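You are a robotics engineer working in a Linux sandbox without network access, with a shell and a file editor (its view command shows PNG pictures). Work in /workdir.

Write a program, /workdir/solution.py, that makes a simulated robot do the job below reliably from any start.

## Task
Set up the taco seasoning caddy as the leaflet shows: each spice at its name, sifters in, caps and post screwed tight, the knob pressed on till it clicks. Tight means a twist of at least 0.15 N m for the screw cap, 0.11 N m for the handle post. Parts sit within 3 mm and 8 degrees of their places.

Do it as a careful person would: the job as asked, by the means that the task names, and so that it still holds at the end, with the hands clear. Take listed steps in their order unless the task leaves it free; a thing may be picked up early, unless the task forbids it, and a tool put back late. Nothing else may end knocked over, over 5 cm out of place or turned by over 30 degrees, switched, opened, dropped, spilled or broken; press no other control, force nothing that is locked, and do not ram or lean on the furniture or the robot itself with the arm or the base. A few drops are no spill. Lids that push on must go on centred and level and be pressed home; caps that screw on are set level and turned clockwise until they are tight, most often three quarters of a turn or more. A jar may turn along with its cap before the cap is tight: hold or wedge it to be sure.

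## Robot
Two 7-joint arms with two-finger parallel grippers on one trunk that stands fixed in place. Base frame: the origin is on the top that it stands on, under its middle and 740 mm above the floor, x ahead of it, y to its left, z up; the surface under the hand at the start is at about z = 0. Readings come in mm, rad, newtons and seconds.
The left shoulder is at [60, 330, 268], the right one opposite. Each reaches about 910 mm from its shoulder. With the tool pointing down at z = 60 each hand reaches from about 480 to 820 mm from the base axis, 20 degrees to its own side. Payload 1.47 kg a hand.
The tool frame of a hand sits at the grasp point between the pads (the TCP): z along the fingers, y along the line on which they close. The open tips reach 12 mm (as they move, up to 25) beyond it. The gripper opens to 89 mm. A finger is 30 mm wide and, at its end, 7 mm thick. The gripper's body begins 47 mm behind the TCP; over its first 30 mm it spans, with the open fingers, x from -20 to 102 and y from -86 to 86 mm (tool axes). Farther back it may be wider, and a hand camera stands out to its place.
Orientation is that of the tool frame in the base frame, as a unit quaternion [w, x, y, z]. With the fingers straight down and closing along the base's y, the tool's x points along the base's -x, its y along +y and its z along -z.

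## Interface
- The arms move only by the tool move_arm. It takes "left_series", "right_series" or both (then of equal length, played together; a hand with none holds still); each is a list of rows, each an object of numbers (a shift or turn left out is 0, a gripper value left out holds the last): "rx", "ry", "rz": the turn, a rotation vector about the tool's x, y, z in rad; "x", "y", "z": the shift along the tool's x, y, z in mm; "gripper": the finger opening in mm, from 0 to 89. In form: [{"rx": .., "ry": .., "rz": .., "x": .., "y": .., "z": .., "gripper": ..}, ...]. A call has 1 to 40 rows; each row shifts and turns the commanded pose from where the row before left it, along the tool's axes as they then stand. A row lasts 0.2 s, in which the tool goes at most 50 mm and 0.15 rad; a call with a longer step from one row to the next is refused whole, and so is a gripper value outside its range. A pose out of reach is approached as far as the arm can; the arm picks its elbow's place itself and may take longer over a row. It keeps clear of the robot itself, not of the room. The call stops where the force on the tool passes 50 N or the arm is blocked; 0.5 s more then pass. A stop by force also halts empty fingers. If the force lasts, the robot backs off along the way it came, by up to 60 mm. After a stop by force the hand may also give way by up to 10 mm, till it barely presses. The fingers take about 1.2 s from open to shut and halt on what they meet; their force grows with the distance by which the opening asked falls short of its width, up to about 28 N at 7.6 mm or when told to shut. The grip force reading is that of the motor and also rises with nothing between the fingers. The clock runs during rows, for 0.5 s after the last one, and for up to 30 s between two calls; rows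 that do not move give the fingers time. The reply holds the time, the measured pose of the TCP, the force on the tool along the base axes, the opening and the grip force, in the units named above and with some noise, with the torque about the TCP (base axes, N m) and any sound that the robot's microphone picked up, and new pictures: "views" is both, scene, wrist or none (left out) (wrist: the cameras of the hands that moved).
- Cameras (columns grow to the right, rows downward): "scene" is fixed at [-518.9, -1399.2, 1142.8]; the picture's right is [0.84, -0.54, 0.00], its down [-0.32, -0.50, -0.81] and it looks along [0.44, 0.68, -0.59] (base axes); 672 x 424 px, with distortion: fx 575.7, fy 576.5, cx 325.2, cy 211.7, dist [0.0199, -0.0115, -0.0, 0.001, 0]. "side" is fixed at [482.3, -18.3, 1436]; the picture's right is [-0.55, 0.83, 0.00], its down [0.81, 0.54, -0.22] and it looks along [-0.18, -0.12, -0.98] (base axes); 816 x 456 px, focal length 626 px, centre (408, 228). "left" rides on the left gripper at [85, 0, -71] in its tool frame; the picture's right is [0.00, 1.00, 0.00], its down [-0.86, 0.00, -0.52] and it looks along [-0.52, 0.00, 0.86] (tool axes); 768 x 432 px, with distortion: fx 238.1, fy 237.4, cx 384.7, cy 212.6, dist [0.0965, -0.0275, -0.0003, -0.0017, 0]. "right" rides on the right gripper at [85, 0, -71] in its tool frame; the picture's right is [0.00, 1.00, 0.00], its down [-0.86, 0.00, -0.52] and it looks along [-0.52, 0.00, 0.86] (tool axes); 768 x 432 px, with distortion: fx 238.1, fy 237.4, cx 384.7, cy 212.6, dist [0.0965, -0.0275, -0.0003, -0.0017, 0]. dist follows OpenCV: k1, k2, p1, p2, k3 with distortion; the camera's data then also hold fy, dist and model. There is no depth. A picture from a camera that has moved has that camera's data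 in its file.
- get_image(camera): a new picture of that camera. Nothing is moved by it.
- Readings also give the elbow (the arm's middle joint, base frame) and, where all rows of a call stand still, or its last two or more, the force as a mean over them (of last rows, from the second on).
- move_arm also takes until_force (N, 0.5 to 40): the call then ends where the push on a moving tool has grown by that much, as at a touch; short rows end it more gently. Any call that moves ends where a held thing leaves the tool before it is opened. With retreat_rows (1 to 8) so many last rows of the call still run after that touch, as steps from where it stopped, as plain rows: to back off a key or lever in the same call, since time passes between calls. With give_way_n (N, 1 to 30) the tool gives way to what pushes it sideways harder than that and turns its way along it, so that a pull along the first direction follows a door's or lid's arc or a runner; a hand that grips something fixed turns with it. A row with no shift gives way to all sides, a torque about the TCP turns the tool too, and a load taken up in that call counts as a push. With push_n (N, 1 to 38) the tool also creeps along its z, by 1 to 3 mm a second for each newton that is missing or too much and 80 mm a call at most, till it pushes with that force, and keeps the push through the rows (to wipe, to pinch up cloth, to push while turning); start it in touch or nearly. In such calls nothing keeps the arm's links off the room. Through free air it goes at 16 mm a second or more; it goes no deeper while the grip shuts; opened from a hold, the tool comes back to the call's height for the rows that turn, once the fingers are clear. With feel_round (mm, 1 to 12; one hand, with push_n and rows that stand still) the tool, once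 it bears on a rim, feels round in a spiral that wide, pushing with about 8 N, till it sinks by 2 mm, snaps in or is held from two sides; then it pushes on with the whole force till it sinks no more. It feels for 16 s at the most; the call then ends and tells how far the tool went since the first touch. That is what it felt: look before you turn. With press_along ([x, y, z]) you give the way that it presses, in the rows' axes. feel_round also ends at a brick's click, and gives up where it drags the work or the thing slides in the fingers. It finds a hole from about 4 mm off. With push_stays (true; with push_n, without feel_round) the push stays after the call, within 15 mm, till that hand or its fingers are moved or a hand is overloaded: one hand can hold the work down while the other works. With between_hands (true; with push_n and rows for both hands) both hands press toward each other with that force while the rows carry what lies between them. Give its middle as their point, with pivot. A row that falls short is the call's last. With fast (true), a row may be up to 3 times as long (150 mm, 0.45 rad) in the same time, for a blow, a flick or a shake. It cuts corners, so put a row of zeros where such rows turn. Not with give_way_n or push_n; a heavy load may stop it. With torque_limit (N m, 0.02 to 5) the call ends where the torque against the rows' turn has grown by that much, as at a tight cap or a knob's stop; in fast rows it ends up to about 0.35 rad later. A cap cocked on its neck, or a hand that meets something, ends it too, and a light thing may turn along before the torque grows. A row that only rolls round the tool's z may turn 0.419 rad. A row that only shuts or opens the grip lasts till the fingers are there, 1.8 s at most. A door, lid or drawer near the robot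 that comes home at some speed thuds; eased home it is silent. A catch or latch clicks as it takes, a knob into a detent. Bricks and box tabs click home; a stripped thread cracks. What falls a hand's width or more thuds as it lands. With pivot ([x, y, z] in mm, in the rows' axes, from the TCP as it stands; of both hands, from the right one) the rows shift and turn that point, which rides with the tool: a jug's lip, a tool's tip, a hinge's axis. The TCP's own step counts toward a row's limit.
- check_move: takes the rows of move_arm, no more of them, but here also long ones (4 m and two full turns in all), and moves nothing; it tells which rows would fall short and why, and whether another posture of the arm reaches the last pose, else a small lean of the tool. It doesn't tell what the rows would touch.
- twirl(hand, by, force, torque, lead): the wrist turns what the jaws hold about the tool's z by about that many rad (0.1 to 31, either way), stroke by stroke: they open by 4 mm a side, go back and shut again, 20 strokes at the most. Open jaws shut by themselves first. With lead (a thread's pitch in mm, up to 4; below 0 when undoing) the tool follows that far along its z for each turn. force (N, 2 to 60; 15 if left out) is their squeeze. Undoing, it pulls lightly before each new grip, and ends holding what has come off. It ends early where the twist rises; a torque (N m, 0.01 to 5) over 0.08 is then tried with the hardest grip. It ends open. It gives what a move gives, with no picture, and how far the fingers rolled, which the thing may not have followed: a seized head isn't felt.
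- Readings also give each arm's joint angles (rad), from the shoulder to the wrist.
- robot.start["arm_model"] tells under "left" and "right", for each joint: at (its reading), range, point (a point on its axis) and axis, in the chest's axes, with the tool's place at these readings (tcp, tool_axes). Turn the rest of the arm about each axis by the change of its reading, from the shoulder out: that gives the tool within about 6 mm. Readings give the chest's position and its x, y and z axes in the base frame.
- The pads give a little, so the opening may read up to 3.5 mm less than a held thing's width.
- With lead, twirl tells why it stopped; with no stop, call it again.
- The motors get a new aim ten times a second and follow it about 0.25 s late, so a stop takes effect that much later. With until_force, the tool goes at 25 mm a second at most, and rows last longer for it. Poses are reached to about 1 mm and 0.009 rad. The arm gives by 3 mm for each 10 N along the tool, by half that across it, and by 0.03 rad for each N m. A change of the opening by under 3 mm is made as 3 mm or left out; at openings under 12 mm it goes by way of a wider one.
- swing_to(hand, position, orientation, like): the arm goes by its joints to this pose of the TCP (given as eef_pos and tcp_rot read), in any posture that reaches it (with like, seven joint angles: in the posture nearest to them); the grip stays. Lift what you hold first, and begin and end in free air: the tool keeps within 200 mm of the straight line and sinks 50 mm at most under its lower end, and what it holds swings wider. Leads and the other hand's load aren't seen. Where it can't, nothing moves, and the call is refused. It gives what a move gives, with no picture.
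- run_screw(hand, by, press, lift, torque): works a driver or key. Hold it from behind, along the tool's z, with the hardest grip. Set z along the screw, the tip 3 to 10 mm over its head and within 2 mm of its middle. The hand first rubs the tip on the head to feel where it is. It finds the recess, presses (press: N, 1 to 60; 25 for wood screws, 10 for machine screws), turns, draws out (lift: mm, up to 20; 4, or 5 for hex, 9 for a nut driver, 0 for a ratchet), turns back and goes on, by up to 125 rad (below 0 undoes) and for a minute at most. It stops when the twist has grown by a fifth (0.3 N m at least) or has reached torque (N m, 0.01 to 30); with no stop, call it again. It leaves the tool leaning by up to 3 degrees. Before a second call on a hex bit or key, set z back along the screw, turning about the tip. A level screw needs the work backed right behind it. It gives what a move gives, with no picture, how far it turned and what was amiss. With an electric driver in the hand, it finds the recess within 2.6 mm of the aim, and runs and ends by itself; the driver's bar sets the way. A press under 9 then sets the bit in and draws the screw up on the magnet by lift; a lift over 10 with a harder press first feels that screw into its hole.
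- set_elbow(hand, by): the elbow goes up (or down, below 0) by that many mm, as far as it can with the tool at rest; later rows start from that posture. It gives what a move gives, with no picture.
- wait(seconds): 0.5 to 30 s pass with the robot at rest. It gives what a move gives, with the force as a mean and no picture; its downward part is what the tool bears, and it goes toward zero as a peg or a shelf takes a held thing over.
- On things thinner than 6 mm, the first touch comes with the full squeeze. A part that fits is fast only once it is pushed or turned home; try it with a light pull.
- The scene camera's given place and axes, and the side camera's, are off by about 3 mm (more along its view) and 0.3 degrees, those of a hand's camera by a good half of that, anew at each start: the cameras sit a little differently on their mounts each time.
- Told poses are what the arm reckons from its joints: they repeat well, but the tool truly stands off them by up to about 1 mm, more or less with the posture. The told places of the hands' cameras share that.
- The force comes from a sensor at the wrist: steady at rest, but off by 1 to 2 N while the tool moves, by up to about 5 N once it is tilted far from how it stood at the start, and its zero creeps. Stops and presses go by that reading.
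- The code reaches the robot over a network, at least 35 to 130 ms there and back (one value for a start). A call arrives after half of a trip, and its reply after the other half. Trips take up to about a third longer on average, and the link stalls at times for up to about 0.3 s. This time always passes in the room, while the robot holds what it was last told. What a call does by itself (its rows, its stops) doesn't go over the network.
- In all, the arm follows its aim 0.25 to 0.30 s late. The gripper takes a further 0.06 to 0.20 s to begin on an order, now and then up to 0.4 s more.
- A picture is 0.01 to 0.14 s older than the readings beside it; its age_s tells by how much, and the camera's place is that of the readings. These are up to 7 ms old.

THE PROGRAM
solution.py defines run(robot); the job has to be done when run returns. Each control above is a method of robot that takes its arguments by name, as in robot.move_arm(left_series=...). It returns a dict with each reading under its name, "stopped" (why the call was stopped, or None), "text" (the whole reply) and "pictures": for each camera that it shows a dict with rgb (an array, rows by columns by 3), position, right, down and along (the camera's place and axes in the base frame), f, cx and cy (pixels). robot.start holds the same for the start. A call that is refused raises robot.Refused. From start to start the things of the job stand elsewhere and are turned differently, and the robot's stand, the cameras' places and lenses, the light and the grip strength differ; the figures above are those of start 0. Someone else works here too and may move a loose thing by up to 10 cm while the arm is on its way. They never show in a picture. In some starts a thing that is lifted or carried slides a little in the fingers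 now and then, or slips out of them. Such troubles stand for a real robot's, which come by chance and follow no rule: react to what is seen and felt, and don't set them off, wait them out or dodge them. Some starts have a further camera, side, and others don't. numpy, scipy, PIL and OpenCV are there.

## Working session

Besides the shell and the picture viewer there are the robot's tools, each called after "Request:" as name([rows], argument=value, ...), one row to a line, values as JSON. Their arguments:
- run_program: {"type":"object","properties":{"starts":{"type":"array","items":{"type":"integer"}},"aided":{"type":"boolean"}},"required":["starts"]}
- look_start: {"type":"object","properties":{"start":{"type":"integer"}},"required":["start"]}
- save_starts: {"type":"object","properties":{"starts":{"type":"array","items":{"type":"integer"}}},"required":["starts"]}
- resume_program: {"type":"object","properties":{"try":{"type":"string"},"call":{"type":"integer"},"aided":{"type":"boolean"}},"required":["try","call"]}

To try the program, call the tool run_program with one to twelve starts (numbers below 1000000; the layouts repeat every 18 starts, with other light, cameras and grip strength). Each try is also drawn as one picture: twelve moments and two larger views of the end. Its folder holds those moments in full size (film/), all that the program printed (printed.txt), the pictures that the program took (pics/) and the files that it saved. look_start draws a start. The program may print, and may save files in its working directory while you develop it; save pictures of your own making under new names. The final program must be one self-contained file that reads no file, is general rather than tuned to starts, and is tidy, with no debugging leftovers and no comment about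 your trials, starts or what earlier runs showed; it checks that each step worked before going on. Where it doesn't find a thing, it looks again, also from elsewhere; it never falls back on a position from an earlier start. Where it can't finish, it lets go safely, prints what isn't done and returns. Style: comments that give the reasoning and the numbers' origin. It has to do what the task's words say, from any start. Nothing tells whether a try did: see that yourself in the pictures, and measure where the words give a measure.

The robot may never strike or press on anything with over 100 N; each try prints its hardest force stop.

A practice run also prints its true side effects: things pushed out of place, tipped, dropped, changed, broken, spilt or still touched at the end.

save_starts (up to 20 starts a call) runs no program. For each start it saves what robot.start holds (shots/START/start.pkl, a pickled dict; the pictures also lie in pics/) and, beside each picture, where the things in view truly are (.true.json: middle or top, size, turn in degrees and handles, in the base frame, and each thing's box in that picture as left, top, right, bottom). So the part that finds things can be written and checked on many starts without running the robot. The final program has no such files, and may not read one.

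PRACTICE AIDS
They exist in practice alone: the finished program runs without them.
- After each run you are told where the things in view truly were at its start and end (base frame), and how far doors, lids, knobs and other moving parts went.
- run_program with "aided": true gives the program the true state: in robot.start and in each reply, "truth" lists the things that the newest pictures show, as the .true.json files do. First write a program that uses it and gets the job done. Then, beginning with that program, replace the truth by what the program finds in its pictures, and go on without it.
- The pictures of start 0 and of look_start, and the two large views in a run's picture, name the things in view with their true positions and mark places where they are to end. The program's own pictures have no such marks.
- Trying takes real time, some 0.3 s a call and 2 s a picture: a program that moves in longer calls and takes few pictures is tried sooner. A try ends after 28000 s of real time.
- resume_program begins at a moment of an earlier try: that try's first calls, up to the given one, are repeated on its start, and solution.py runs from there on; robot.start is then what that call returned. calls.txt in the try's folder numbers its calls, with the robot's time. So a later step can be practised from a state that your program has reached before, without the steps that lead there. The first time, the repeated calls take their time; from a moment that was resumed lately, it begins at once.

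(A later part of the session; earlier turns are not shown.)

View /workdir/tmp/ends032.png

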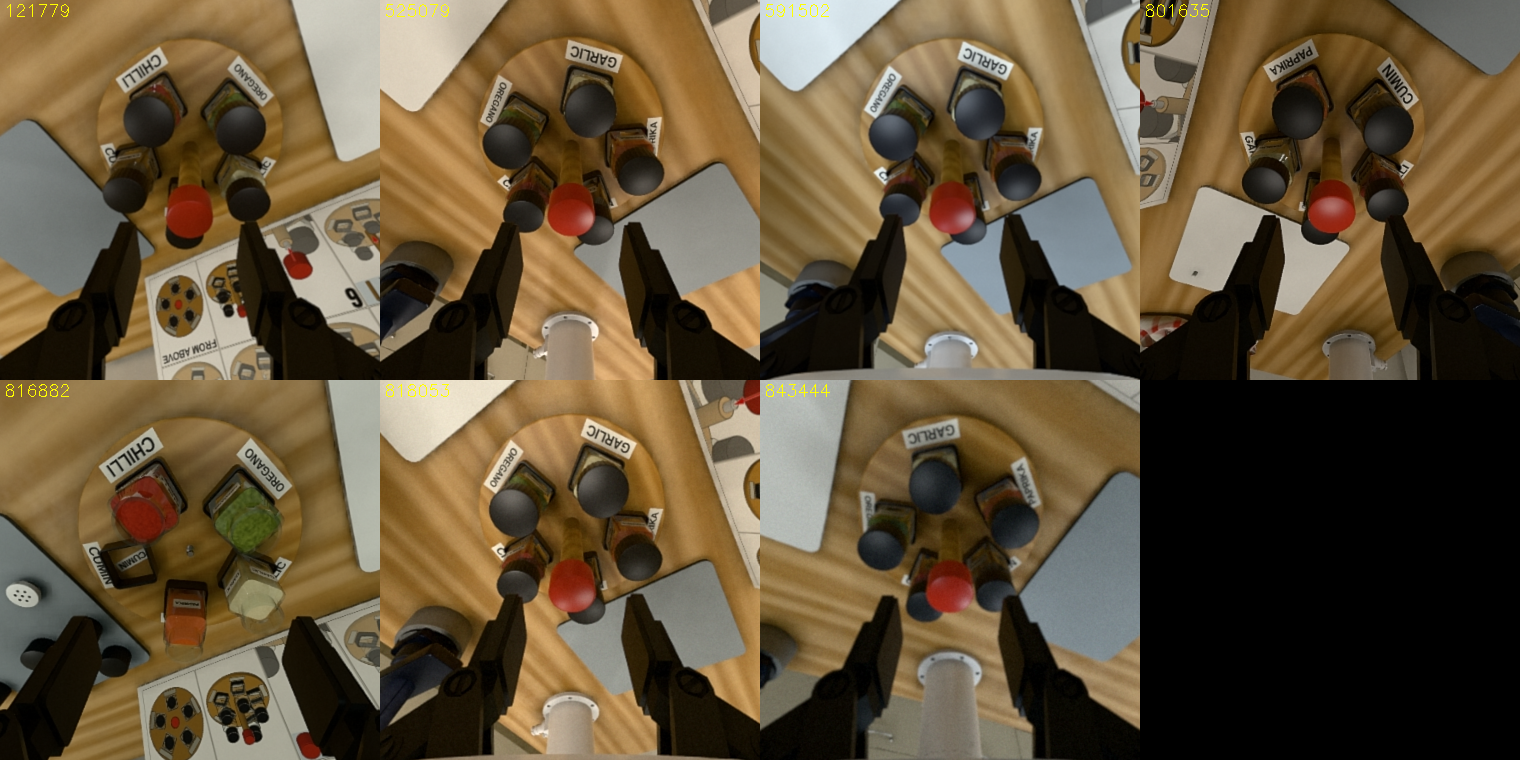

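```bash
cd /workdir && cmp solution.py tmp/final_031.py && echo same && wc -l solution.py && ls runs | tail -20
```

```text
same
2045 solution.py
028_start702931
028_start814193
028_start825059
028_start934127
029_start455622
030_start455622
031_start155370
031_start163520
031_start320132
031_start346017
031_start452482
031_start457768
031_start712833
032_start121779
032_start525079
032_start591502
032_start801635
032_start816882
032_start818053
032_start843444
```

```bash
cd /workdir && cat runs/032_start816882/printed.txt; echo ------; cat runs/032_start591502/printed.txt; echo -----; cat tp.py; ls runs/032_start816882 runs/032_start816882/film
```

```text
the CUMIN has slid in the fingers; looking again
the CUMIN slipped in the fingers; looking again
the CUMIN slipped in the fingers; looking again
the GARLIC is not where it was seen; looking again
the fingers shut to 0 mm, which is not the width of the CUMIN; looking again
there is no way to grasp the CUMIN; looking again
no shaker is to be found or grasped; looking again
no shaker is to be found or grasped; looking again
Stopped: no shaker is to be found or grasped
Not done: sifter of CHILLI, cap of CHILLI, sifter of PAPRIKA, cap of PAPRIKA, CUMIN, sifter of CUMIN, cap of CUMIN, sifter of GARLIC, cap of GARLIC, sifter of OREGANO, cap of OREGANO, post, knob
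------
The caddy is set up.
-----
# shots from a final run's own pictures
from tj import *
import json
CT=pose((85,0,-71),np.array([[0,1,0],[-0.857,0,-0.515],[-0.515,0,0.857]]).T)
def pshot(f,cam,opening=40):
    p=json.load(open(f[:-3]+'json')); p['rgb']=np.array(Image.open(f).convert('RGB'))
    R=Rotation.from_matrix(np.array([p['right'],p['down'],p['along']]).T).as_matrix()
    s=Shot(p,cam,pose(p['position'],R)@np.linalg.inv(CT),opening); s.name=f; return s
def pics(run,hand,a=1,b=9999):
    fs=sorted(glob.glob(f'{run}/pics/*_{hand}.png'),key=lambda x:int(x.split('/')[-1].split('_')[0]))
    return [f for f in fs if a<=int(f.split('/')[-1].split('_')[0])<=b]
def draw(s,model,T,P,half=70,size=400):
    uv=s.pixels(P); r=half*238/apply(s.view,P)[2]; k=size/2/r
    M=np.array([[k,0,size/2-uv[0]*k],[0,k,size/2-uv[1]*k]]); im=cv2.warpAffine(s.rgb,M,(size,size),flags=cv2.INTER_CUBIC)
    if model is not None:
        u,n,w,c=s.project(model,(s.view@T)[None])
        for q in u[0][w[0]>0]: cv2.circle(im,tuple(int(v) for v in q*k+M[:,2]),1,(0,255,255),-1)
    cv2.putText(im,s.name.split('/')[-1],(4,16),0,0.5,(255,255,0),1); return im
def mont(tiles,n=4):
    while len(tiles)%n: tiles.append(tiles[0]*0)
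    Image.fromarray(np.vstack([np.hstack(tiles[i:i+n]) for i in range(0,len(tiles),n)])).save('tmp/v.png')
runs/032_start816882:
calls.txt
film
film.png
pics
printed.txt
solution.py

runs/032_start816882/film:
00_0s.png
01_22s.png
02_49s.png
03_92s.png
04_119s.png
05_148s.png
06_250s.png
07_313s.png
08_411s.png
09_533s.png
10_727s.png
11_861s.png
```

```bash
cd /workdir && cat src/80_work.py
```

```text
# ---------------------------------------------------------------- handling the parts

class Slot:
    """A place on the caddy that takes one part."""

    def __init__(self, room, kind, name, place, below=None):
        self.room, self.kind, self.name, self.place, self.below = room, kind, name, place, below
        self.part, self.above, self.done, self.tries = None, None, False, 0
        if below:
            below.above = self

    def seats(self, height):
        """The poses of a part in this slot with its foot at that height, one for each spin."""
        T = self.room.caddy @ self.place
        return [pose((*T[:2, 3], height), T[:3, :3] @ about_z(spin)) for spin in spins(self.kind)]

    def holds(self, T):
        """Whether a part at this pose sits straight in the slot; the fits are good to about 2 mm and 2 degrees."""
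        kind = self.kind
        off = norm((apply(T, kind.middle) - self.seats(0)[0][:3, 3])[:2])
        return off < 4 and kind.home - 4 < T[2, 3] < kind.rest + kind.slack + 1 and tilt(T) < 6 * DEG

    @property
    def beside(self):
        """The parts that this one goes onto."""
        return [self.below.part] + self.below.beside if self.below and self.below.part else []

    @property
    def riders(self):
        """The finished slots on top of this one, from the lowest up."""
        return [self.above] + self.above.riders if self.above and self.above.done else []

    @property
    def model(self):
        """How this slot's part looks; a sifter or cap that is on a shaker hides its mouth and its spice."""
        model = self.kind.model
        if not self.riders:
            return model
        top = self.riders[-1].kind
        return np.vstack([model[model[:, 2] < 57], placed(top.model, pose((top.home - self.kind.home) * UP))])

    def fill(self, part, height):
        room = self.room
        self.part, part.name, part.T = part, self.name, self.seats(height)[0]
        room.mounted[part] = np.linalg.inv(room.caddy) @ part.T
        room.parts += [s.part for s in (self, *self.riders) if s.part not in room.parts]

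    def finish(self, part):
        self.fill(part, self.kind.home)
        self.done = True

    def empty(self):
        room = self.room
        room.mounted.pop(self.part, None)
        room.parts = [p for p in room.parts if all(p is not s.part for s in self.riders)]
        self.part, self.done = None, False


def squared(kind, grasp):
    """Shutting the fingers centres a part between the pads and turns it square to them."""
    axis, across = unit(grasp[:3, 2] * (1, 0, 1)), np.array([0, 1, 0])
    height = ((finger_reach(kind.width) - kind.depth) * UP - grasp[:3, 3]) @ grasp[:3, 2]
    pinch = apply(grasp, height * UP) * (1, 0, 1)
    return pose(pinch - height * axis, np.c_[np.cross(across, axis), across, axis])


class Worker:
    """The steps that touch a part. Each raises Trouble if it did not work."""

    def __init__(self, arm, room, scout, planner):
        self.arm, self.room, self.scout, self.planner = arm, room, scout, planner

    def plan(self, part, slot, near=None):
        return self.planner.grasp(self.arm, part, slot.seats(part.kind.rest), slot.beside, near)

    def pick(self, part, slot, plan):
        """Grasps and lifts the part. Tells whether it can go straight in."""
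        part.kept, seen = False, Part(part.kind, part.T)
        try:
            straight = self.close_in(part, slot, plan)
        except Trouble as trouble:
            # Next time another grasp is to be tried, and if the arm was not at fault, another find.
            self.planner.failed.append(plan[0])
            if not isinstance(trouble, NoWay):
                self.scout.doubts.append(seen)
            raise
        # The post is carried so high that it cannot come down on the table while it is still between the pads.
        self.arm.rise(45 if part.kind is POST else 25)
        if straight:
            self.check_hold(self.arm.look())
        return straight

    def close_in(self, part, slot, plan):
        """Looks at the part from ever closer, corrects the grasp each time, and shuts the fingers."""
        arm, scout, kind, sure = self.arm, self.scout, part.kind, False
        for _ in range(4):
            T, play, straight = plan
            hover = backed(T, approach(kind))
            high = scout.lifted(arm, hover)
            # The first picture is taken from 80 mm aside: two lines of sight fix the height.
            aside = [shifted(high, about_z(bearing(T[:, 0]))[:, :2] @ (-50, way * 60)) for way in (-1, 1)]
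            aside.sort(key=lambda A: abs(norm(A[:2, 3] - arm.base) - 380))
            shots = scout.visit(arm, aside + [high], 1)
            if not shots:
                raise NoWay(f'the hand cannot get over the {part.name}')
            arm.move(high, hover, opening=kind.width + play)
            shots.append(arm.look())
            if sure:
                break
            before = Part(kind, part.T)
            scout.refit(part, slot.model, shots)
            plan = self.plan(part, slot, T)
            if plan is None:
                scout.hemmed.append(Part(kind, part.T))
                raise NoWay(f'there is no way to grasp the {part.name}')
            if angle_between(plan[0], T) < 0.4:
                break
            # Quite another grasp has won. If the part lies as was thought, that was a near tie, which the
            # next look might turn back again; so this choice stands.
            sure = lie_alike(before, part)
        else:
            raise Trouble(f'the pose of the {part.name} is unclear')
        T, play, straight = plan
        arm.move(backed(T, approach(kind) - 10), opening=kind.width + play)
        self.reach_in(T, part)
        scout.refit(part, slot.model, shots + [arm.look()])
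        self.take_hold(part)
        return straight

    def reach_in(self, T, part):
        if self.arm.feel((T - self.arm.aim)[:3, 3], 5):
            raise Trouble(f'the fingers met something on their way to the {part.name}')

    def take_hold(self, part):
        arm = self.arm
        arm.grip(0)
        if abs(arm.opening - part.kind.width) > 3.5:
            raise Trouble(f'the fingers shut to {arm.opening:.0f} mm, which is not the width of the {part.name}')
        arm.hold(part, squared(part.kind, np.linalg.inv(arm.tool) @ part.T))

    def rescue(self, part):
        """Gets a part that cannot be properly grasped into the open, by a push or a rough pinch."""
        arm, scout, kind = self.arm, self.scout, part.kind
        scout.doubts.append(Part(kind, part.T))
        scout.refit(part, kind.model, scout.views(arm, part.centre) or [arm.look()])
        scout.doubts.pop()
        plan = self.planner.rescue(arm, part)
        if plan is None:
            raise Trouble(f'there is no way to get the {part.name} free')
        T, opening, stroke = plan
        self.planner.failed.append(T)       # if the part is still there afterwards, another way is to be tried
        scout.travel(arm, scout.lifted(arm, backed(T, 80)))
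        arm.move(backed(T, 80), opening=opening)
        self.reach_in(T, part)
        if stroke is not None:
            arm.feel(stroke, 6)
            return arm.move(shifted(arm.aim, -0.1 * stroke))
        arm.grip(0)
        if arm.opening < 6:
            raise Trouble(f'the fingers missed the {part.name}')
        # How it has turned between the pads is not known; it is carried as if upright and set down by feel.
        arm.hold(part, np.linalg.inv(arm.tool) @ pose(part.centre - kind.middle, about_z(yaw_of(T))))
        arm.rise(35)
        self.lay_down()

    def foot(self):
        return (self.arm.tool @ self.arm.held[1])[:3, 3]

    def bring(self, goal):
        """Takes the held part to this tool pose. Tells whether there was a free way."""
        arm = self.arm
        part, grasp = arm.held
        balls = np.vstack([hand_balls(part.kind.width), held_balls(part, grasp)])
        for _ in range(3):
            way = self.planner.route(arm, goal, balls, self.room.things([part]) + self.room.ground())
            if way is None:
                break
            try:
                arm.move(*way)
                return True
            except FellShort:
                # The arm is folded too tightly this near its foot; higher up it has more room.
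                arm.rise(25)
        return False

    def carry(self, goals):
        """Takes the held part to the first of these tool poses that can be reached."""
        aim = self.arm.aim
        if aim[0, 3] < 150:     # beside the trunk there is no room to turn the hand
            self.bring(pose((240, aim[1, 3], SAFE), aim[:3, :3]))
        if not any(self.bring(goal) for goal in itertools.islice(goals, 12)):
            raise NoWay(f'there is no free way for the {self.arm.held[0].name}')

    def check_hold(self, shot):
        """A part may slide down between the pads, or drop onto the table and be caught again further up.
        A short slide is allowed for. After a long one the part may hang askew, and has to be taken anew."""
        arm = self.arm
        part, grasp = arm.held
        kind, T = part.kind, arm.tool @ grasp
        model = POST_TOP if kind is POST else kind.model
        slides = np.arange(0, kind.height - kind.pinch + kind.depth - 6, 3)
        fits = np.array([fit(model, shifted(T, -d * UP), [shot], (kind is POST, kind is POST, 3))[0] for d in slides])
        *means, unmoved = support(model, np.array([*fits, T]), [shot])[0]
        seen = max(means) > 0.22
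        slide = (T - fits[np.argmax(means)])[2, 3] if seen and max(means) > 1.6 * unmoved else 0
        part.T = shifted(T, -slide * UP)
        arm.held = part, np.linalg.inv(arm.tool) @ part.T
        if slide > 10 or (kind is POST and not seen):
            raise Trouble(f'the {part.name} has slid in the fingers')

    def let_go(self):
        arm = self.arm
        part, grasp = arm.held
        part.T, arm.held = arm.tool @ grasp, None
        arm.grip(part.kind.width + 9)
        arm.move(backed(arm.aim, approach(part.kind)), step=15)

    def lay_down(self):
        """Sets the held part on a free place of the table; if there is no way to one, right where it is."""
        arm = self.arm
        part, grasp = arm.held
        with contextlib.suppress(NoWay):
            self.carry(shifted(T, 20 * UP) for T in self.planner.put_downs(arm, part, grasp, tips(part.kind)))
        arm.feel(-(apply(arm.aim @ grasp, part.kind.hull)[:, 2].min() + 30) * UP, 3)
        self.let_go()

    def free_hand(self):
        """Puts down what the hand holds, if anything, and lifts it clear."""
        arm = self.arm
        if arm.slipped:
            (part, grasp), arm.slipped = arm.slipped, None
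            arm.grip(0)
            # It may still hang in the fingers, askew or by its neck, and up to 25 mm lower than before.
            if arm.opening > 6:
                arm.hold(part, shifted(grasp, 25 * UP))
        if arm.held:
            arm.rise(20)
            return self.lay_down()
        arm.grip(min(89, arm.opening + 12))
        if arm.aim[2, 3] < SAFE - 5:
            arm.rise(60)

    def insert(self, slot):
        """Brings the held part over its slot and feels it in."""
        arm, kind = self.arm, slot.kind
        goals = self.planner.settings(arm, *arm.held, slot.seats(kind.rest), slot.beside, gap=-2)
        self.carry([shifted(T, (kind.rim + 14 - kind.rest) * UP) for T in goals])
        shot = arm.look()
        self.check_hold(shot)
        if not self.scout.follow_caddy([shot]):
            raise Trouble('the caddy is not where it was')
        part, grasp = arm.held
        seat = max(slot.seats(kind.rim + 8), key=lambda T: T[:3, 0] @ part.T[:3, 0])
        arm.heard = ''
        # Feeling round finds a hole from 3 mm off; the ring of further tries widens that to 6.
        for offset in np.vstack([np.zeros(2), circle(3.5, 5)]):
            arm.move(shifted(seat @ np.linalg.inv(grasp), (*offset, 0)), step=5)
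            if not arm.feel((kind.rest - kind.rim - 16) * UP, 6 if kind is SHAKER else 4):
                raise Trouble(f'the {part.name} meets nothing where its seat should be')
            # A cap passes the sifter first and the neck next, and may catch on each.
            last = np.inf
            while kind.rest + kind.slack < self.foot()[2] < last - 1.5:
                last = self.foot()[2]
                arm.push([{}] * 3, 8, feel_round=3)
                arm.ease(8)
            if self.foot()[2] <= kind.rest + kind.slack:
                return
            arm.move(shifted(arm.aim, (kind.rim + 5 - self.foot()[2]) * UP), step=5)
        raise Trouble(f'the {part.name} does not go in')

    def start_thread(self, torque):
        """Turns the held part clockwise about its own axis as far as the wrist goes, pressing lightly."""
        arm = self.arm
        axis = pose(self.foot())
        angles = np.arange(0.14, 2.2 - arm.sense * arm.joints[6], 0.14)
        turned = [axis @ pose(R=about_z(-a)) @ np.linalg.inv(axis) @ arm.aim for a in angles]
        arm.push(arm.rows(turned, 30)[:40], 6, torque_limit=torque)
        arm.aim = arm.tool

    def tool_over(self, slot, height, opening, roll):
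        """A pose straight above the slot, with the last joint as near to that angle as the room allows."""
        rated = []
        for seat in slot.seats(height):
            T = pointing(seat[:3, 3], bearing(seat[:, 0]))
            joints = self.arm.solve(T)
            if joints is not None:
                least = clearance(hand_balls(opening), T, self.room.things([slot.part, *slot.beside]))[0]
                rated.append((abs(joints[6] - roll) + max(0, 6 - least), T))
        if not rated:
            raise Trouble(f'the {slot.name} is out of reach')
        return min(rated, key=lambda r: r[0])[1]

    def press(self, slot):
        """Presses a sifter or the knob home with the fingertips, 14 mm apart."""
        arm, kind = self.arm, slot.kind
        T = self.tool_over(slot, kind.home + kind.height + finger_reach(14), 14, arm.joints[6])

        def is_home():
            return 'snap' in arm.heard if kind is KNOB else arm.tool[2, 3] < T[2, 3] + 1.2

        self.scout.travel(arm, shifted(T, 45 * UP))
        arm.move(shifted(T, 15 * UP), step=6, opening=14)
        if not arm.feel(-20 * UP, 4):
            raise Trouble(f'the {slot.name} is not to be felt')
        # The arm bends outwards under the load; giving way sideways keeps that from tipping the work.
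        arm.play([{}] * 12, push_n=38, give_way_n=2)
        if not is_home():
            arm.play([{'z': 1}] * 4 + [{}] * 3)     # 7 N more, still under the robot's stop at 50
        home = is_home()
        arm.ease(38)
        arm.move(shifted(arm.aim, 45 * UP), step=8, opening=50)
        if not home:
            raise Trouble(f'the {slot.name} has not gone home')

    def screw(self, slot):
        """Grasps a cap or the post straight from above and turns it till it is tight."""
        arm, kind, part = self.arm, slot.kind, slot.part
        T = self.tool_over(slot, part.T[2, 3] + kind.pinch + finger_reach(kind.width) - kind.depth, kind.width + 12,
                           -2 * arm.sense)
        self.scout.travel(arm, backed(T, approach(kind)))
        arm.grip(kind.width + 12)
        self.reach_in(T, part)
        self.take_hold(part)
        if kind is CAP:
            self.start_thread(kind.torque)
        arm.held = None
        reply = arm.call('twirl', hand=arm.name, by=25, force=20, torque=kind.torque, lead=kind.lead)
        arm.aim = arm.tool
        arm.move(backed(arm.aim, approach(kind)), step=15)
        if 'rose to the torque' not in reply['text']:
            raise Trouble(f'the {slot.name} did not come tight')

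    def sitting(self, slot, shots):
        """The height at which the pictures show a part sitting straight in the slot, or None.
        A shaker that comes back with its sifter or cap on is judged by that, since it hides the spice."""
        top = [slot, *slot.riders][-1]
        kind, there = top.kind, top.seats(top.kind.rest)[0]
        self.scout.follow_caddy(shots)
        for shot in shots:
            shot.hide(self.room.blinds([p for p in self.room.parts if p.kind is kind and norm((p.T - there)[:3, 3]) < 20]))
        found = best_fit(kind, kind.model, [there, top.seats(kind.home)[0]], shots, lean=0.05)
        # A filled seat has a support of 0.35 or more, an empty one under 0.25. Colour says little in the shade.
        if found.quality > 0.29 and found.rating > 1.5 and top.holds(found.T):
            return found.T[2, 3] - kind.home + slot.kind.home
        return None

    def inspect(self, slot):
        """Looks at the slot from where the hand is, and once more from another side."""
        arm, point = self.arm, apply(slot.seats(slot.kind.rest)[0], slot.kind.middle)
        turned = wrap(bearing(arm.aim[:, 0]) - bearing(point[:2] - arm.base)) / DEG
        angles = sorted((-100, -50, 0, 50, 100), key=lambda a: abs(abs(a - turned) - 90))
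        height = self.sitting(slot, [arm.look()] + self.scout.views(arm, point, angles, 1))
        if height is None:
            raise Trouble(f'the {slot.name} does not sit right')
        return height

    def fasten(self, slot):
        kind = slot.kind
        if kind in (SIFTER, KNOB):
            self.press(slot)
        elif kind in (CAP, POST):
            self.screw(slot)
        # A shaker has just been inspected, and a sifter's height is better felt than seen.
        if kind in (CAP, POST, KNOB) and self.inspect(slot) > kind.home + 2.5:
            raise Trouble(f'the {slot.name} is not all the way down')
        slot.finish(slot.part)
```

```bash
cd /workdir && cat src/00_head.py src/40_arm.py src/50_room.py
```

```text
"""Sets up the taco seasoning caddy.

Lengths are in mm, angles in rad (unless written in degrees), forces in N, all in the base frame.
"""
import contextlib
import functools
import itertools

import cv2
import numpy as np
from PIL import Image, ImageDraw, ImageFont
from scipy.optimize import linear_sum_assignment
from scipy.spatial.transform import Rotation

UP = np.array([0.0, 0.0, 1.0])
DEG = np.pi / 180


# ---------------------------------------------------------------- geometry

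def turn(vector):
    """The rotation matrix (or stack of them) for a rotation vector."""
    return Rotation.from_rotvec(np.array(vector, float)).as_matrix()


def turn_vector(matrix):
    return Rotation.from_matrix(matrix).as_rotvec()


def about_z(angle):
    return turn(np.multiply.outer(angle, UP))


def norm(v):
    return np.linalg.norm(v, axis=-1)


def unit(v):
    return v / np.maximum(norm(v), 1e-9)[..., None]


def wrap(angle):
    return (angle + np.pi) % (2 * np.pi) - np.pi


def bearing(v):
    return np.arctan2(v[1], v[0])


def pose(p=(0, 0, 0), R=np.eye(3)):
    """A 4 x 4 pose."""
    T = np.eye(4)
    T[:3, :3], T[:3, 3] = R, p
    return T


def apply(T, points):
    return np.asarray(points) @ T[:3, :3].T + T[:3, 3]


def shifted(T, by):
    return pose(T[:3, 3] + by, T[:3, :3])


def tilt(T):
    """The angle between a pose's z and the vertical."""
    return np.arccos(np.clip(T[2, 2], -1, 1))


def angle_between(A, B):
    """How far a pose (or each of a stack) is turned against another."""
    return np.arccos(np.clip(((A[..., :3, :3] * B[:3, :3]).sum((-1, -2)) - 1) / 2, -1, 1))


def grid(*axes):
    return np.stack(np.meshgrid(*axes, indexing='ij'), -1).reshape(-1, len(axes))


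def circle(radius, n=24, centre=(0, 0)):
    a = np.arange(n) * 2 * np.pi / n
    return radius * np.c_[np.cos(a), np.sin(a)] + centre


def oblong(half_x, half_y, radius=0.0, n=1):
    """A counter-clockwise rectangle; each corner is rounded with n straight pieces."""
    corners = []
    for k, (sx, sy) in enumerate(((1, 1), (-1, 1), (-1, -1), (1, -1))):
        a = (k + np.linspace(0, 1, n + 1 if radius else 1)) * np.pi / 2
        corners.append(np.c_[sx * (half_x - radius) + radius * np.cos(a), sy * (half_y - radius) + radius * np.sin(a)])
    return np.vstack(corners)


def at_height(outline, z):
    return np.c_[outline, np.full(len(outline), z)]


# ---------------------------------------------------------------- the arms

class Trouble(Exception):
    """A step did not go as meant; the step above it looks again and tries anew."""


class NoWay(Trouble):
    """The arm cannot get where it is wanted."""


class FellShort(NoWay):
    """The robot ended a move early, to keep clear of itself or at the end of its reach."""


class Lost(Trouble):
    """A part that is still needed cannot be found, or cannot be got at."""


DOWN = np.diag([1.0, -1.0, -1.0])       # fingers down, the camera on the side of +x


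def pointing(p, yaw, lean=0.0):
    """A tool pose with the camera on the side of that bearing; a positive lean lifts the camera."""
    return pose(p, about_z(yaw) @ DOWN @ turn((0, lean, 0)))


def yaw_of(T):
    """The yaw of a tool pose, whatever its lean."""
    return np.arctan2(T[1, 0] + T[0, 1], T[0, 0] - T[1, 1])


def backed(T, by):
    return T @ pose((0, 0, -by))


class Arm:
    def __init__(self, robot, name, readings):
        self.robot, self.name, self.readings = robot, name, readings
        self.side = 1 if name == 'left' else -1
        self.camera = Camera()
        self.held = None            # (part, its pose in the tool frame)
        self.pinched = 0.0          # the opening when it was taken
        self.slipped = None         # the same pair, after a slip
        self.heard = ''             # the replies' texts, kept for the sounds in them
        self.aim = self.tool        # rows count from the commanded pose, so it is kept track of
        model = robot.start['arm_model'][name]
        chest = pose(robot.start['chest position'], np.array(robot.start['chest axes']).T)
        self.rest, self.limits = np.array(model['at']), np.array(model['range'])
        self.points, self.axes = apply(chest, model['point']), unit(np.array(model['axis']) @ chest[:3, :3].T)
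        self.rest_tool = chest @ pose(model['tcp'], np.array(model['tool_axes']).T)
        self.base = self.points[0, :2]
        self.sense = np.sign(self.axes[0, 2])       # 1 if a clockwise turn of the hand, seen from above, raises the last joint

    @property
    def tool(self):
        w, x, y, z = self.readings[self.name + '_tcp_rot']
        return pose(self.readings[self.name + '_eef_pos'], Rotation.from_quat((x, y, z, w)).as_matrix())

    @property
    def opening(self):
        return self.readings[self.name + '_gripper_width']

    @property
    def joints(self):
        return np.array(self.readings[self.name + '_joint angles'])

    def forward(self, joints):
        """The tool's pose, and each joint's point and axis."""
        T, points, axes = np.eye(4), [], []
        for R, point, axis in zip(turn(self.axes * (joints - self.rest)[:, None]), self.points, self.axes):
            points.append(T[:3, :3] @ point + T[:3, 3])
            axes.append(T[:3, :3] @ axis)
            T = T @ pose(point - R @ point, R)
        return T @ self.rest_tool, np.array(points), np.array(axes)

    def solve(self, T, joints=None, roll=2.6):
        """Joint angles for a pose with the elbow straight up, or None if it is not well within reach.
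        In rows the arm shifts its elbow and so its last joint by some 0.4 rad, and swings about
        when that joint meets its end at 3.05: hence the limit on the roll."""
        fresh = joints is None
        if fresh:
            heading = bearing(apply(T, (0, 0, -200))[:2] - self.base)
            joints = (self.sense * heading, -0.1, 0, 2, 0, 1.2, self.sense * wrap(heading - yaw_of(T)))
        joints, used = np.array(joints, float), [0, 1, 3, 4, 5, 6]
        for _ in range(25):
            now, points, axes = self.forward(joints)
            error = np.r_[(T[:3, 3] - now[:3, 3]) / 300, turn_vector(T[:3, :3] @ now[:3, :3].T)]
            if np.abs(error).max() < 1e-3:
                break
            J = np.r_[np.cross(axes, now[:3, 3] - points).T / 300, axes.T][:, used]
            step = J.T @ np.linalg.solve(J @ J.T + 1e-4 * np.eye(6), error)
            joints[used] += step * min(1, 0.5 / np.abs(step).max())
        else:
            return None
        if fresh:
            joints[6] = wrap(joints[6])
        # A goal must leave more to spare than a pose on the way.
        spare = 0.12 if fresh else 0.01
        inside = (joints > self.limits[:, 0] + spare).all() and (joints < self.limits[:, 1] - spare).all()
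        # Not stretched out (fourth joint), and the wrist not straight (sixth), where it would whip round.
        bent = joints[3] > 0.6 + spare and joints[5] > 0.17 + spare
        # The robot lets no wrist or hand come within some 190 mm of the other arm's foot and shoulder.
        apart = norm(np.vstack([points[4:], T[:3, 3]])[:, :2] - self.base * (1, -1)).min() > 215
        return joints if inside and bent and apart and abs(joints[6]) < roll else None

    def call(self, control, **arguments):
        try:
            reply = getattr(self.robot, control)(**arguments)
        except self.robot.Refused as refusal:
            raise NoWay(f'{control} was refused: {refusal}') from None
        self.readings.update(reply)
        self.heard += reply['text']
        # Fingers that have closed further have lost the part, or hold it only by its neck.
        if self.held and ('left the tool' in (reply['stopped'] or '') or self.opening < self.pinched - 4):
            self.aim, self.slipped, self.held = self.tool, self.held, None
            raise Trouble(f'the {self.slipped[0].name} slipped in the fingers')
        return reply

    def rows(self, waypoints, step):
        """Straight rows from the commanded pose through the waypoints, within a row's 0.15 rad."""
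        rows, now = [], self.aim
        for T in waypoints:
            shift, spin = T[:3, 3] - now[:3, 3], turn_vector(now[:3, :3].T @ T[:3, :3])
            n = int(max(norm(shift) / step, norm(spin) / 0.145)) + 1
            for i in range(n):
                R = now[:3, :3] @ turn(spin * i / n)
                rows.append(dict(zip(('x', 'y', 'z', 'rx', 'ry', 'rz'), (np.r_[R.T @ shift, spin] / n).tolist())))
            now = T
        return rows

    def play(self, rows, **options):
        return self.call('move_arm', **{self.name + '_series': rows}, **options)

    def can_go(self, T):
        """Asks the robot, which knows its elbow's way and its own bulk better than solve does."""
        return 'fall short' not in self.robot.check_move(**{self.name + '_series': self.rows([T], 35)})['text']

    def move(self, *waypoints, step=35, opening=None):
        """Through free air."""
        rows = self.rows(waypoints, step)
        if opening is not None:
            rows[0]['gripper'] = float(opening)
        for i in range(0, len(rows), 40):
            reply = self.play(rows[i:i + 40])
            if reply['stopped']:
                self.aim = self.tool
                raise Trouble(reply['stopped'])
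            if 'out of reach' in reply['text']:
                break
        self.arrive(waypoints[-1])

    def rise(self, by):
        """Straight up, as far as the arm can."""
        with contextlib.suppress(FellShort):
            self.move(shifted(self.aim, by * UP), step=12)

    def arrive(self, goal):
        """Poses are reached to 1 mm and 0.009 rad; a greater miss means that the count was off."""
        miss = np.linalg.inv(goal) @ self.tool
        far, turned = norm(miss[:3, 3]), norm(turn_vector(miss[:3, :3]))
        self.aim = goal if far < 1.8 and turned < 0.014 else self.tool
        if far > 12 or turned > 0.1:
            raise FellShort(f'the {self.name} hand fell {far:.0f} mm short')

    def feel(self, shift, force):
        """Goes straight until it has gone all the way or meets that force; tells whether it touched."""
        start, way = self.aim, unit(shift)
        touched = bool(self.play(self.rows([shifted(start, shift)], max(5, norm(shift) / 39)), until_force=force)['stopped'])
        self.aim = shifted(start, way * ((self.tool - start)[:3, 3] @ way) if touched else shift)
        return touched

    def push(self, rows, force, **options):
        """Plays the rows while pressing straight down, however the hand leans."""
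        self.play(rows, push_n=force, press_along=(-self.aim[2, :3]).tolist(), **options)

    def ease(self, force):
        """Takes a push off again. The arm bends under a load, so that the commanded pose runs on by a
        good 0.5 mm for each newton; easing off on the spot brings the two together without dragging."""
        self.push([{}] * (4 + int(force / 6)), 2, give_way_n=1)
        self.aim = self.tool

    def swing(self, T, joints):
        x, y, z, w = Rotation.from_matrix(T[:3, :3]).as_quat().tolist()
        stopped = self.call('swing_to', hand=self.name, position=T[:3, 3].tolist(), orientation=[w, x, y, z],
                            like=joints.tolist())['stopped']
        if stopped:
            self.aim = self.tool
            raise Trouble(stopped)
        self.arrive(T)

    def grip(self, opening):
        self.play([{'gripper': float(opening)}])

    def hold(self, part, grasp):
        self.held, self.pinched = (part, grasp), self.opening

    def look(self):
        picture = self.robot.get_image(camera=self.name)['pictures'][self.name]
        return Shot(picture, self.camera, self.tool, self.opening)


# ---------------------------------------------------------------- what is in the way

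class Solid:
    """A box whose upright edges are rounded; with radius = half width it is a cylinder."""

    def __init__(self, T, half_x, half_y, bottom, top, radius=0.0):
        self.inverse = np.linalg.inv(T @ pose((0, 0, (bottom + top) / 2)))
        self.half, self.radius = np.array([half_x, half_y, (top - bottom) / 2]), radius

    def distance(self, points):
        q = np.abs(apply(self.inverse, points)) - self.half
        x, y, z = q[..., 0] + self.radius, q[..., 1] + self.radius, q[..., 2]
        side = np.hypot(np.maximum(x, 0), np.maximum(y, 0)) + np.minimum(np.maximum(x, y), 0) - self.radius
        return np.hypot(np.maximum(side, 0), np.maximum(z, 0)) + np.minimum(np.maximum(side, z), 0)


def cylinder(T, radius, bottom, top):
    return Solid(T, radius, radius, bottom, top, radius)


def solids_of(part):
    if part.kind is SHAKER:
        return [Solid(part.T, 21, 21, 0, 65, 5), cylinder(part.T, 17.3, 60, 82)]
    if part.kind is SIFTER:
        return [cylinder(part.T, 14, 0, 8), cylinder(part.T, 17.2, 7.5, 13.5)]
    return [cylinder(part.T, part.kind.radius, 0, part.kind.height)]


def finger_balls(opening):
    """The fingers as rows of (x, y, z, radius) in the tool frame: 30 wide, 7 thick at the tip, then 12."""
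    half, tip, across = opening / 2, finger_reach(opening), np.linspace(-15, 15, 5)
    finger = np.vstack([grid(across, (half, half + 7), (tip,), (0,)),
                        grid(across, (half, half + 12), tip - np.array([8, 20, 34]), (0,))])
    return np.vstack([finger, finger * (1, -1, 1, 1)])


def body_balls(opening):
    """The rest of the hand, with about 5 mm to spare all round."""
    half, tip = opening / 2, finger_reach(opening)
    links = np.array([(0, half + 18, tip - 50, 16), (0, half + 27, tip - 68, 18), (0, 46 + half / 2, -66, 22)])
    return np.vstack([links, links * (1, -1, 1, 1),
                      grid((-12, 12), (-36, -12, 12, 36), (-72, -100), (29,)),      # housing
                      grid((55, 86), (-8, 8), (-74,), (27,)),                       # camera on its bracket
                      grid((-56,), (-12, 12), (-118, -148), (27,)),                 # box on the wrist
                      grid((0,), (0,), (-140, -190, -240, -280), (55,))])           # wrist


def hand_balls(opening):
    return np.vstack([finger_balls(opening), body_balls(opening)])


def clearance(balls, poses, solids):
    """For each tool pose, the least distance between the balls and the solids (at most 60)."""
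    poses = np.reshape(poses, (-1, 4, 4))
    points = balls[:, :3] @ poses[:, :3, :3].transpose(0, 2, 1) + poses[:, None, :3, 3]
    least = np.full(len(poses), 60.0)
    span = (norm(balls[:, :3]) + balls[:, 3]).max()
    for solid in solids:
        near = solid.distance(poses[:, :3, 3]) < span + least
        if near.any():
            least[near] = np.minimum(least[near], (solid.distance(points[near]) - balls[:, 3]).min(1))
    return least


class Room:
    """Where everything stands, as far as it has been seen."""

    def __init__(self, arms):
        # Each arm's foot, first link and shoulder (which the robot gives a wide berth), and the trunk's pole.
        self.fixed = [cylinder(pose((*arm.base, 0)), *sizes) for arm in arms for sizes in ((64, 0, 14), (52, 0, 330), (80, 200, 350))]
        self.fixed.append(Solid(np.eye(4), 75, 60, 0, 900, 45))
        self.caddy, self.leaflet = None, None
        self.mats, self.parts = {}, []      # the mats go by side: 1 is left, -1 right
        self.pegs = []          # the little peg that the post is parked on
        self.mounted = {}       # part: its pose in the caddy's frame

    def add_leaflet(self, T):
        """The card stands against the wall, under a shelf that comes as far forward as its foot."""
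        self.leaflet = T
        self.fixed += [Solid(T @ LEAFLET_FACE, 150, 211, -150, 2), Solid(T @ pose((395, 0, 0)), 200, 2000, -100, 1500),
                       Solid(T @ pose((200, 0, 0)), 215, 2000, 585, 1500)]

    def move_caddy(self, T):
        self.caddy = T
        for part, local in self.mounted.items():
            part.T = T @ local

    def loose(self, kind):
        return [part for part in self.parts if part.kind is kind and part not in self.mounted]

    def strays(self, kind):
        """The loose parts that have fallen onto the caddy, in the way of the work."""
        return [part for part in self.loose(kind) if norm(part.centre[:2] - self.caddy[:2, 3]) < 110]

    def ground(self):
        """What parts may rest on, and fingertips may come within a millimetre of."""
        solids = [Solid(np.eye(4), 3000, 3000, -500, 0), *self.mats.values()]
        if self.caddy is not None:
            solids.append(cylinder(self.caddy, 115, -50, FLOOR))
        return solids

    def things(self, but=()):
        solids = self.fixed + self.pegs + [s for part in self.parts if part not in but for s in solids_of(part)]
        if self.caddy is not None:
            solids += [Solid(self.caddy @ T, 24.8, 24.8, -5, 16, 6) for T in POCKETS] + [cylinder(self.caddy, 4, 0, 36)]
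        return solids

    def height(self, xy):
        """The height of the ground at these places."""
        points = at_height(np.reshape(xy, (-1, 2)), 1.0)
        return np.max([(s.distance(points) < 0) * (s.half[2] - s.inverse[2, 3]) for s in self.ground()[1:]]
                      + [np.zeros(len(points))], 0)

    def places(self, centre, half_x, half_y, step=5):
        """A grid of places on the ground, less those inside the robot, the leaflet or the wall."""
        xy = grid(np.arange(-half_x, half_x, step), np.arange(-half_y, half_y, step)) + centre[:2]
        places = np.c_[xy, self.height(xy)]
        return places[np.min([s.distance(places + 5 * UP) for s in self.fixed], 0) > 3]

    def perches(self):
        """Places above the caddy's floor where a part may have come to rest: the pockets' walls, the shakers."""
        xy = grid(*[np.arange(-100, 101, 5)] * 2)
        tops = [apply(p.T, at_height(xy[norm(xy) < 21], p.kind.height)) for p in self.mounted]
        return np.vstack([apply(self.caddy, at_height(xy[norm(xy) < 101], FLOOR + 14))] + tops)

    def blinds(self, but=()):
        """The corners of what may hide a part from a camera."""
        hulls = [part.hull for part in self.parts if part not in but]
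        return hulls + ([] if self.leaflet is None else [apply(self.leaflet, LEAFLET_HULL)])
```

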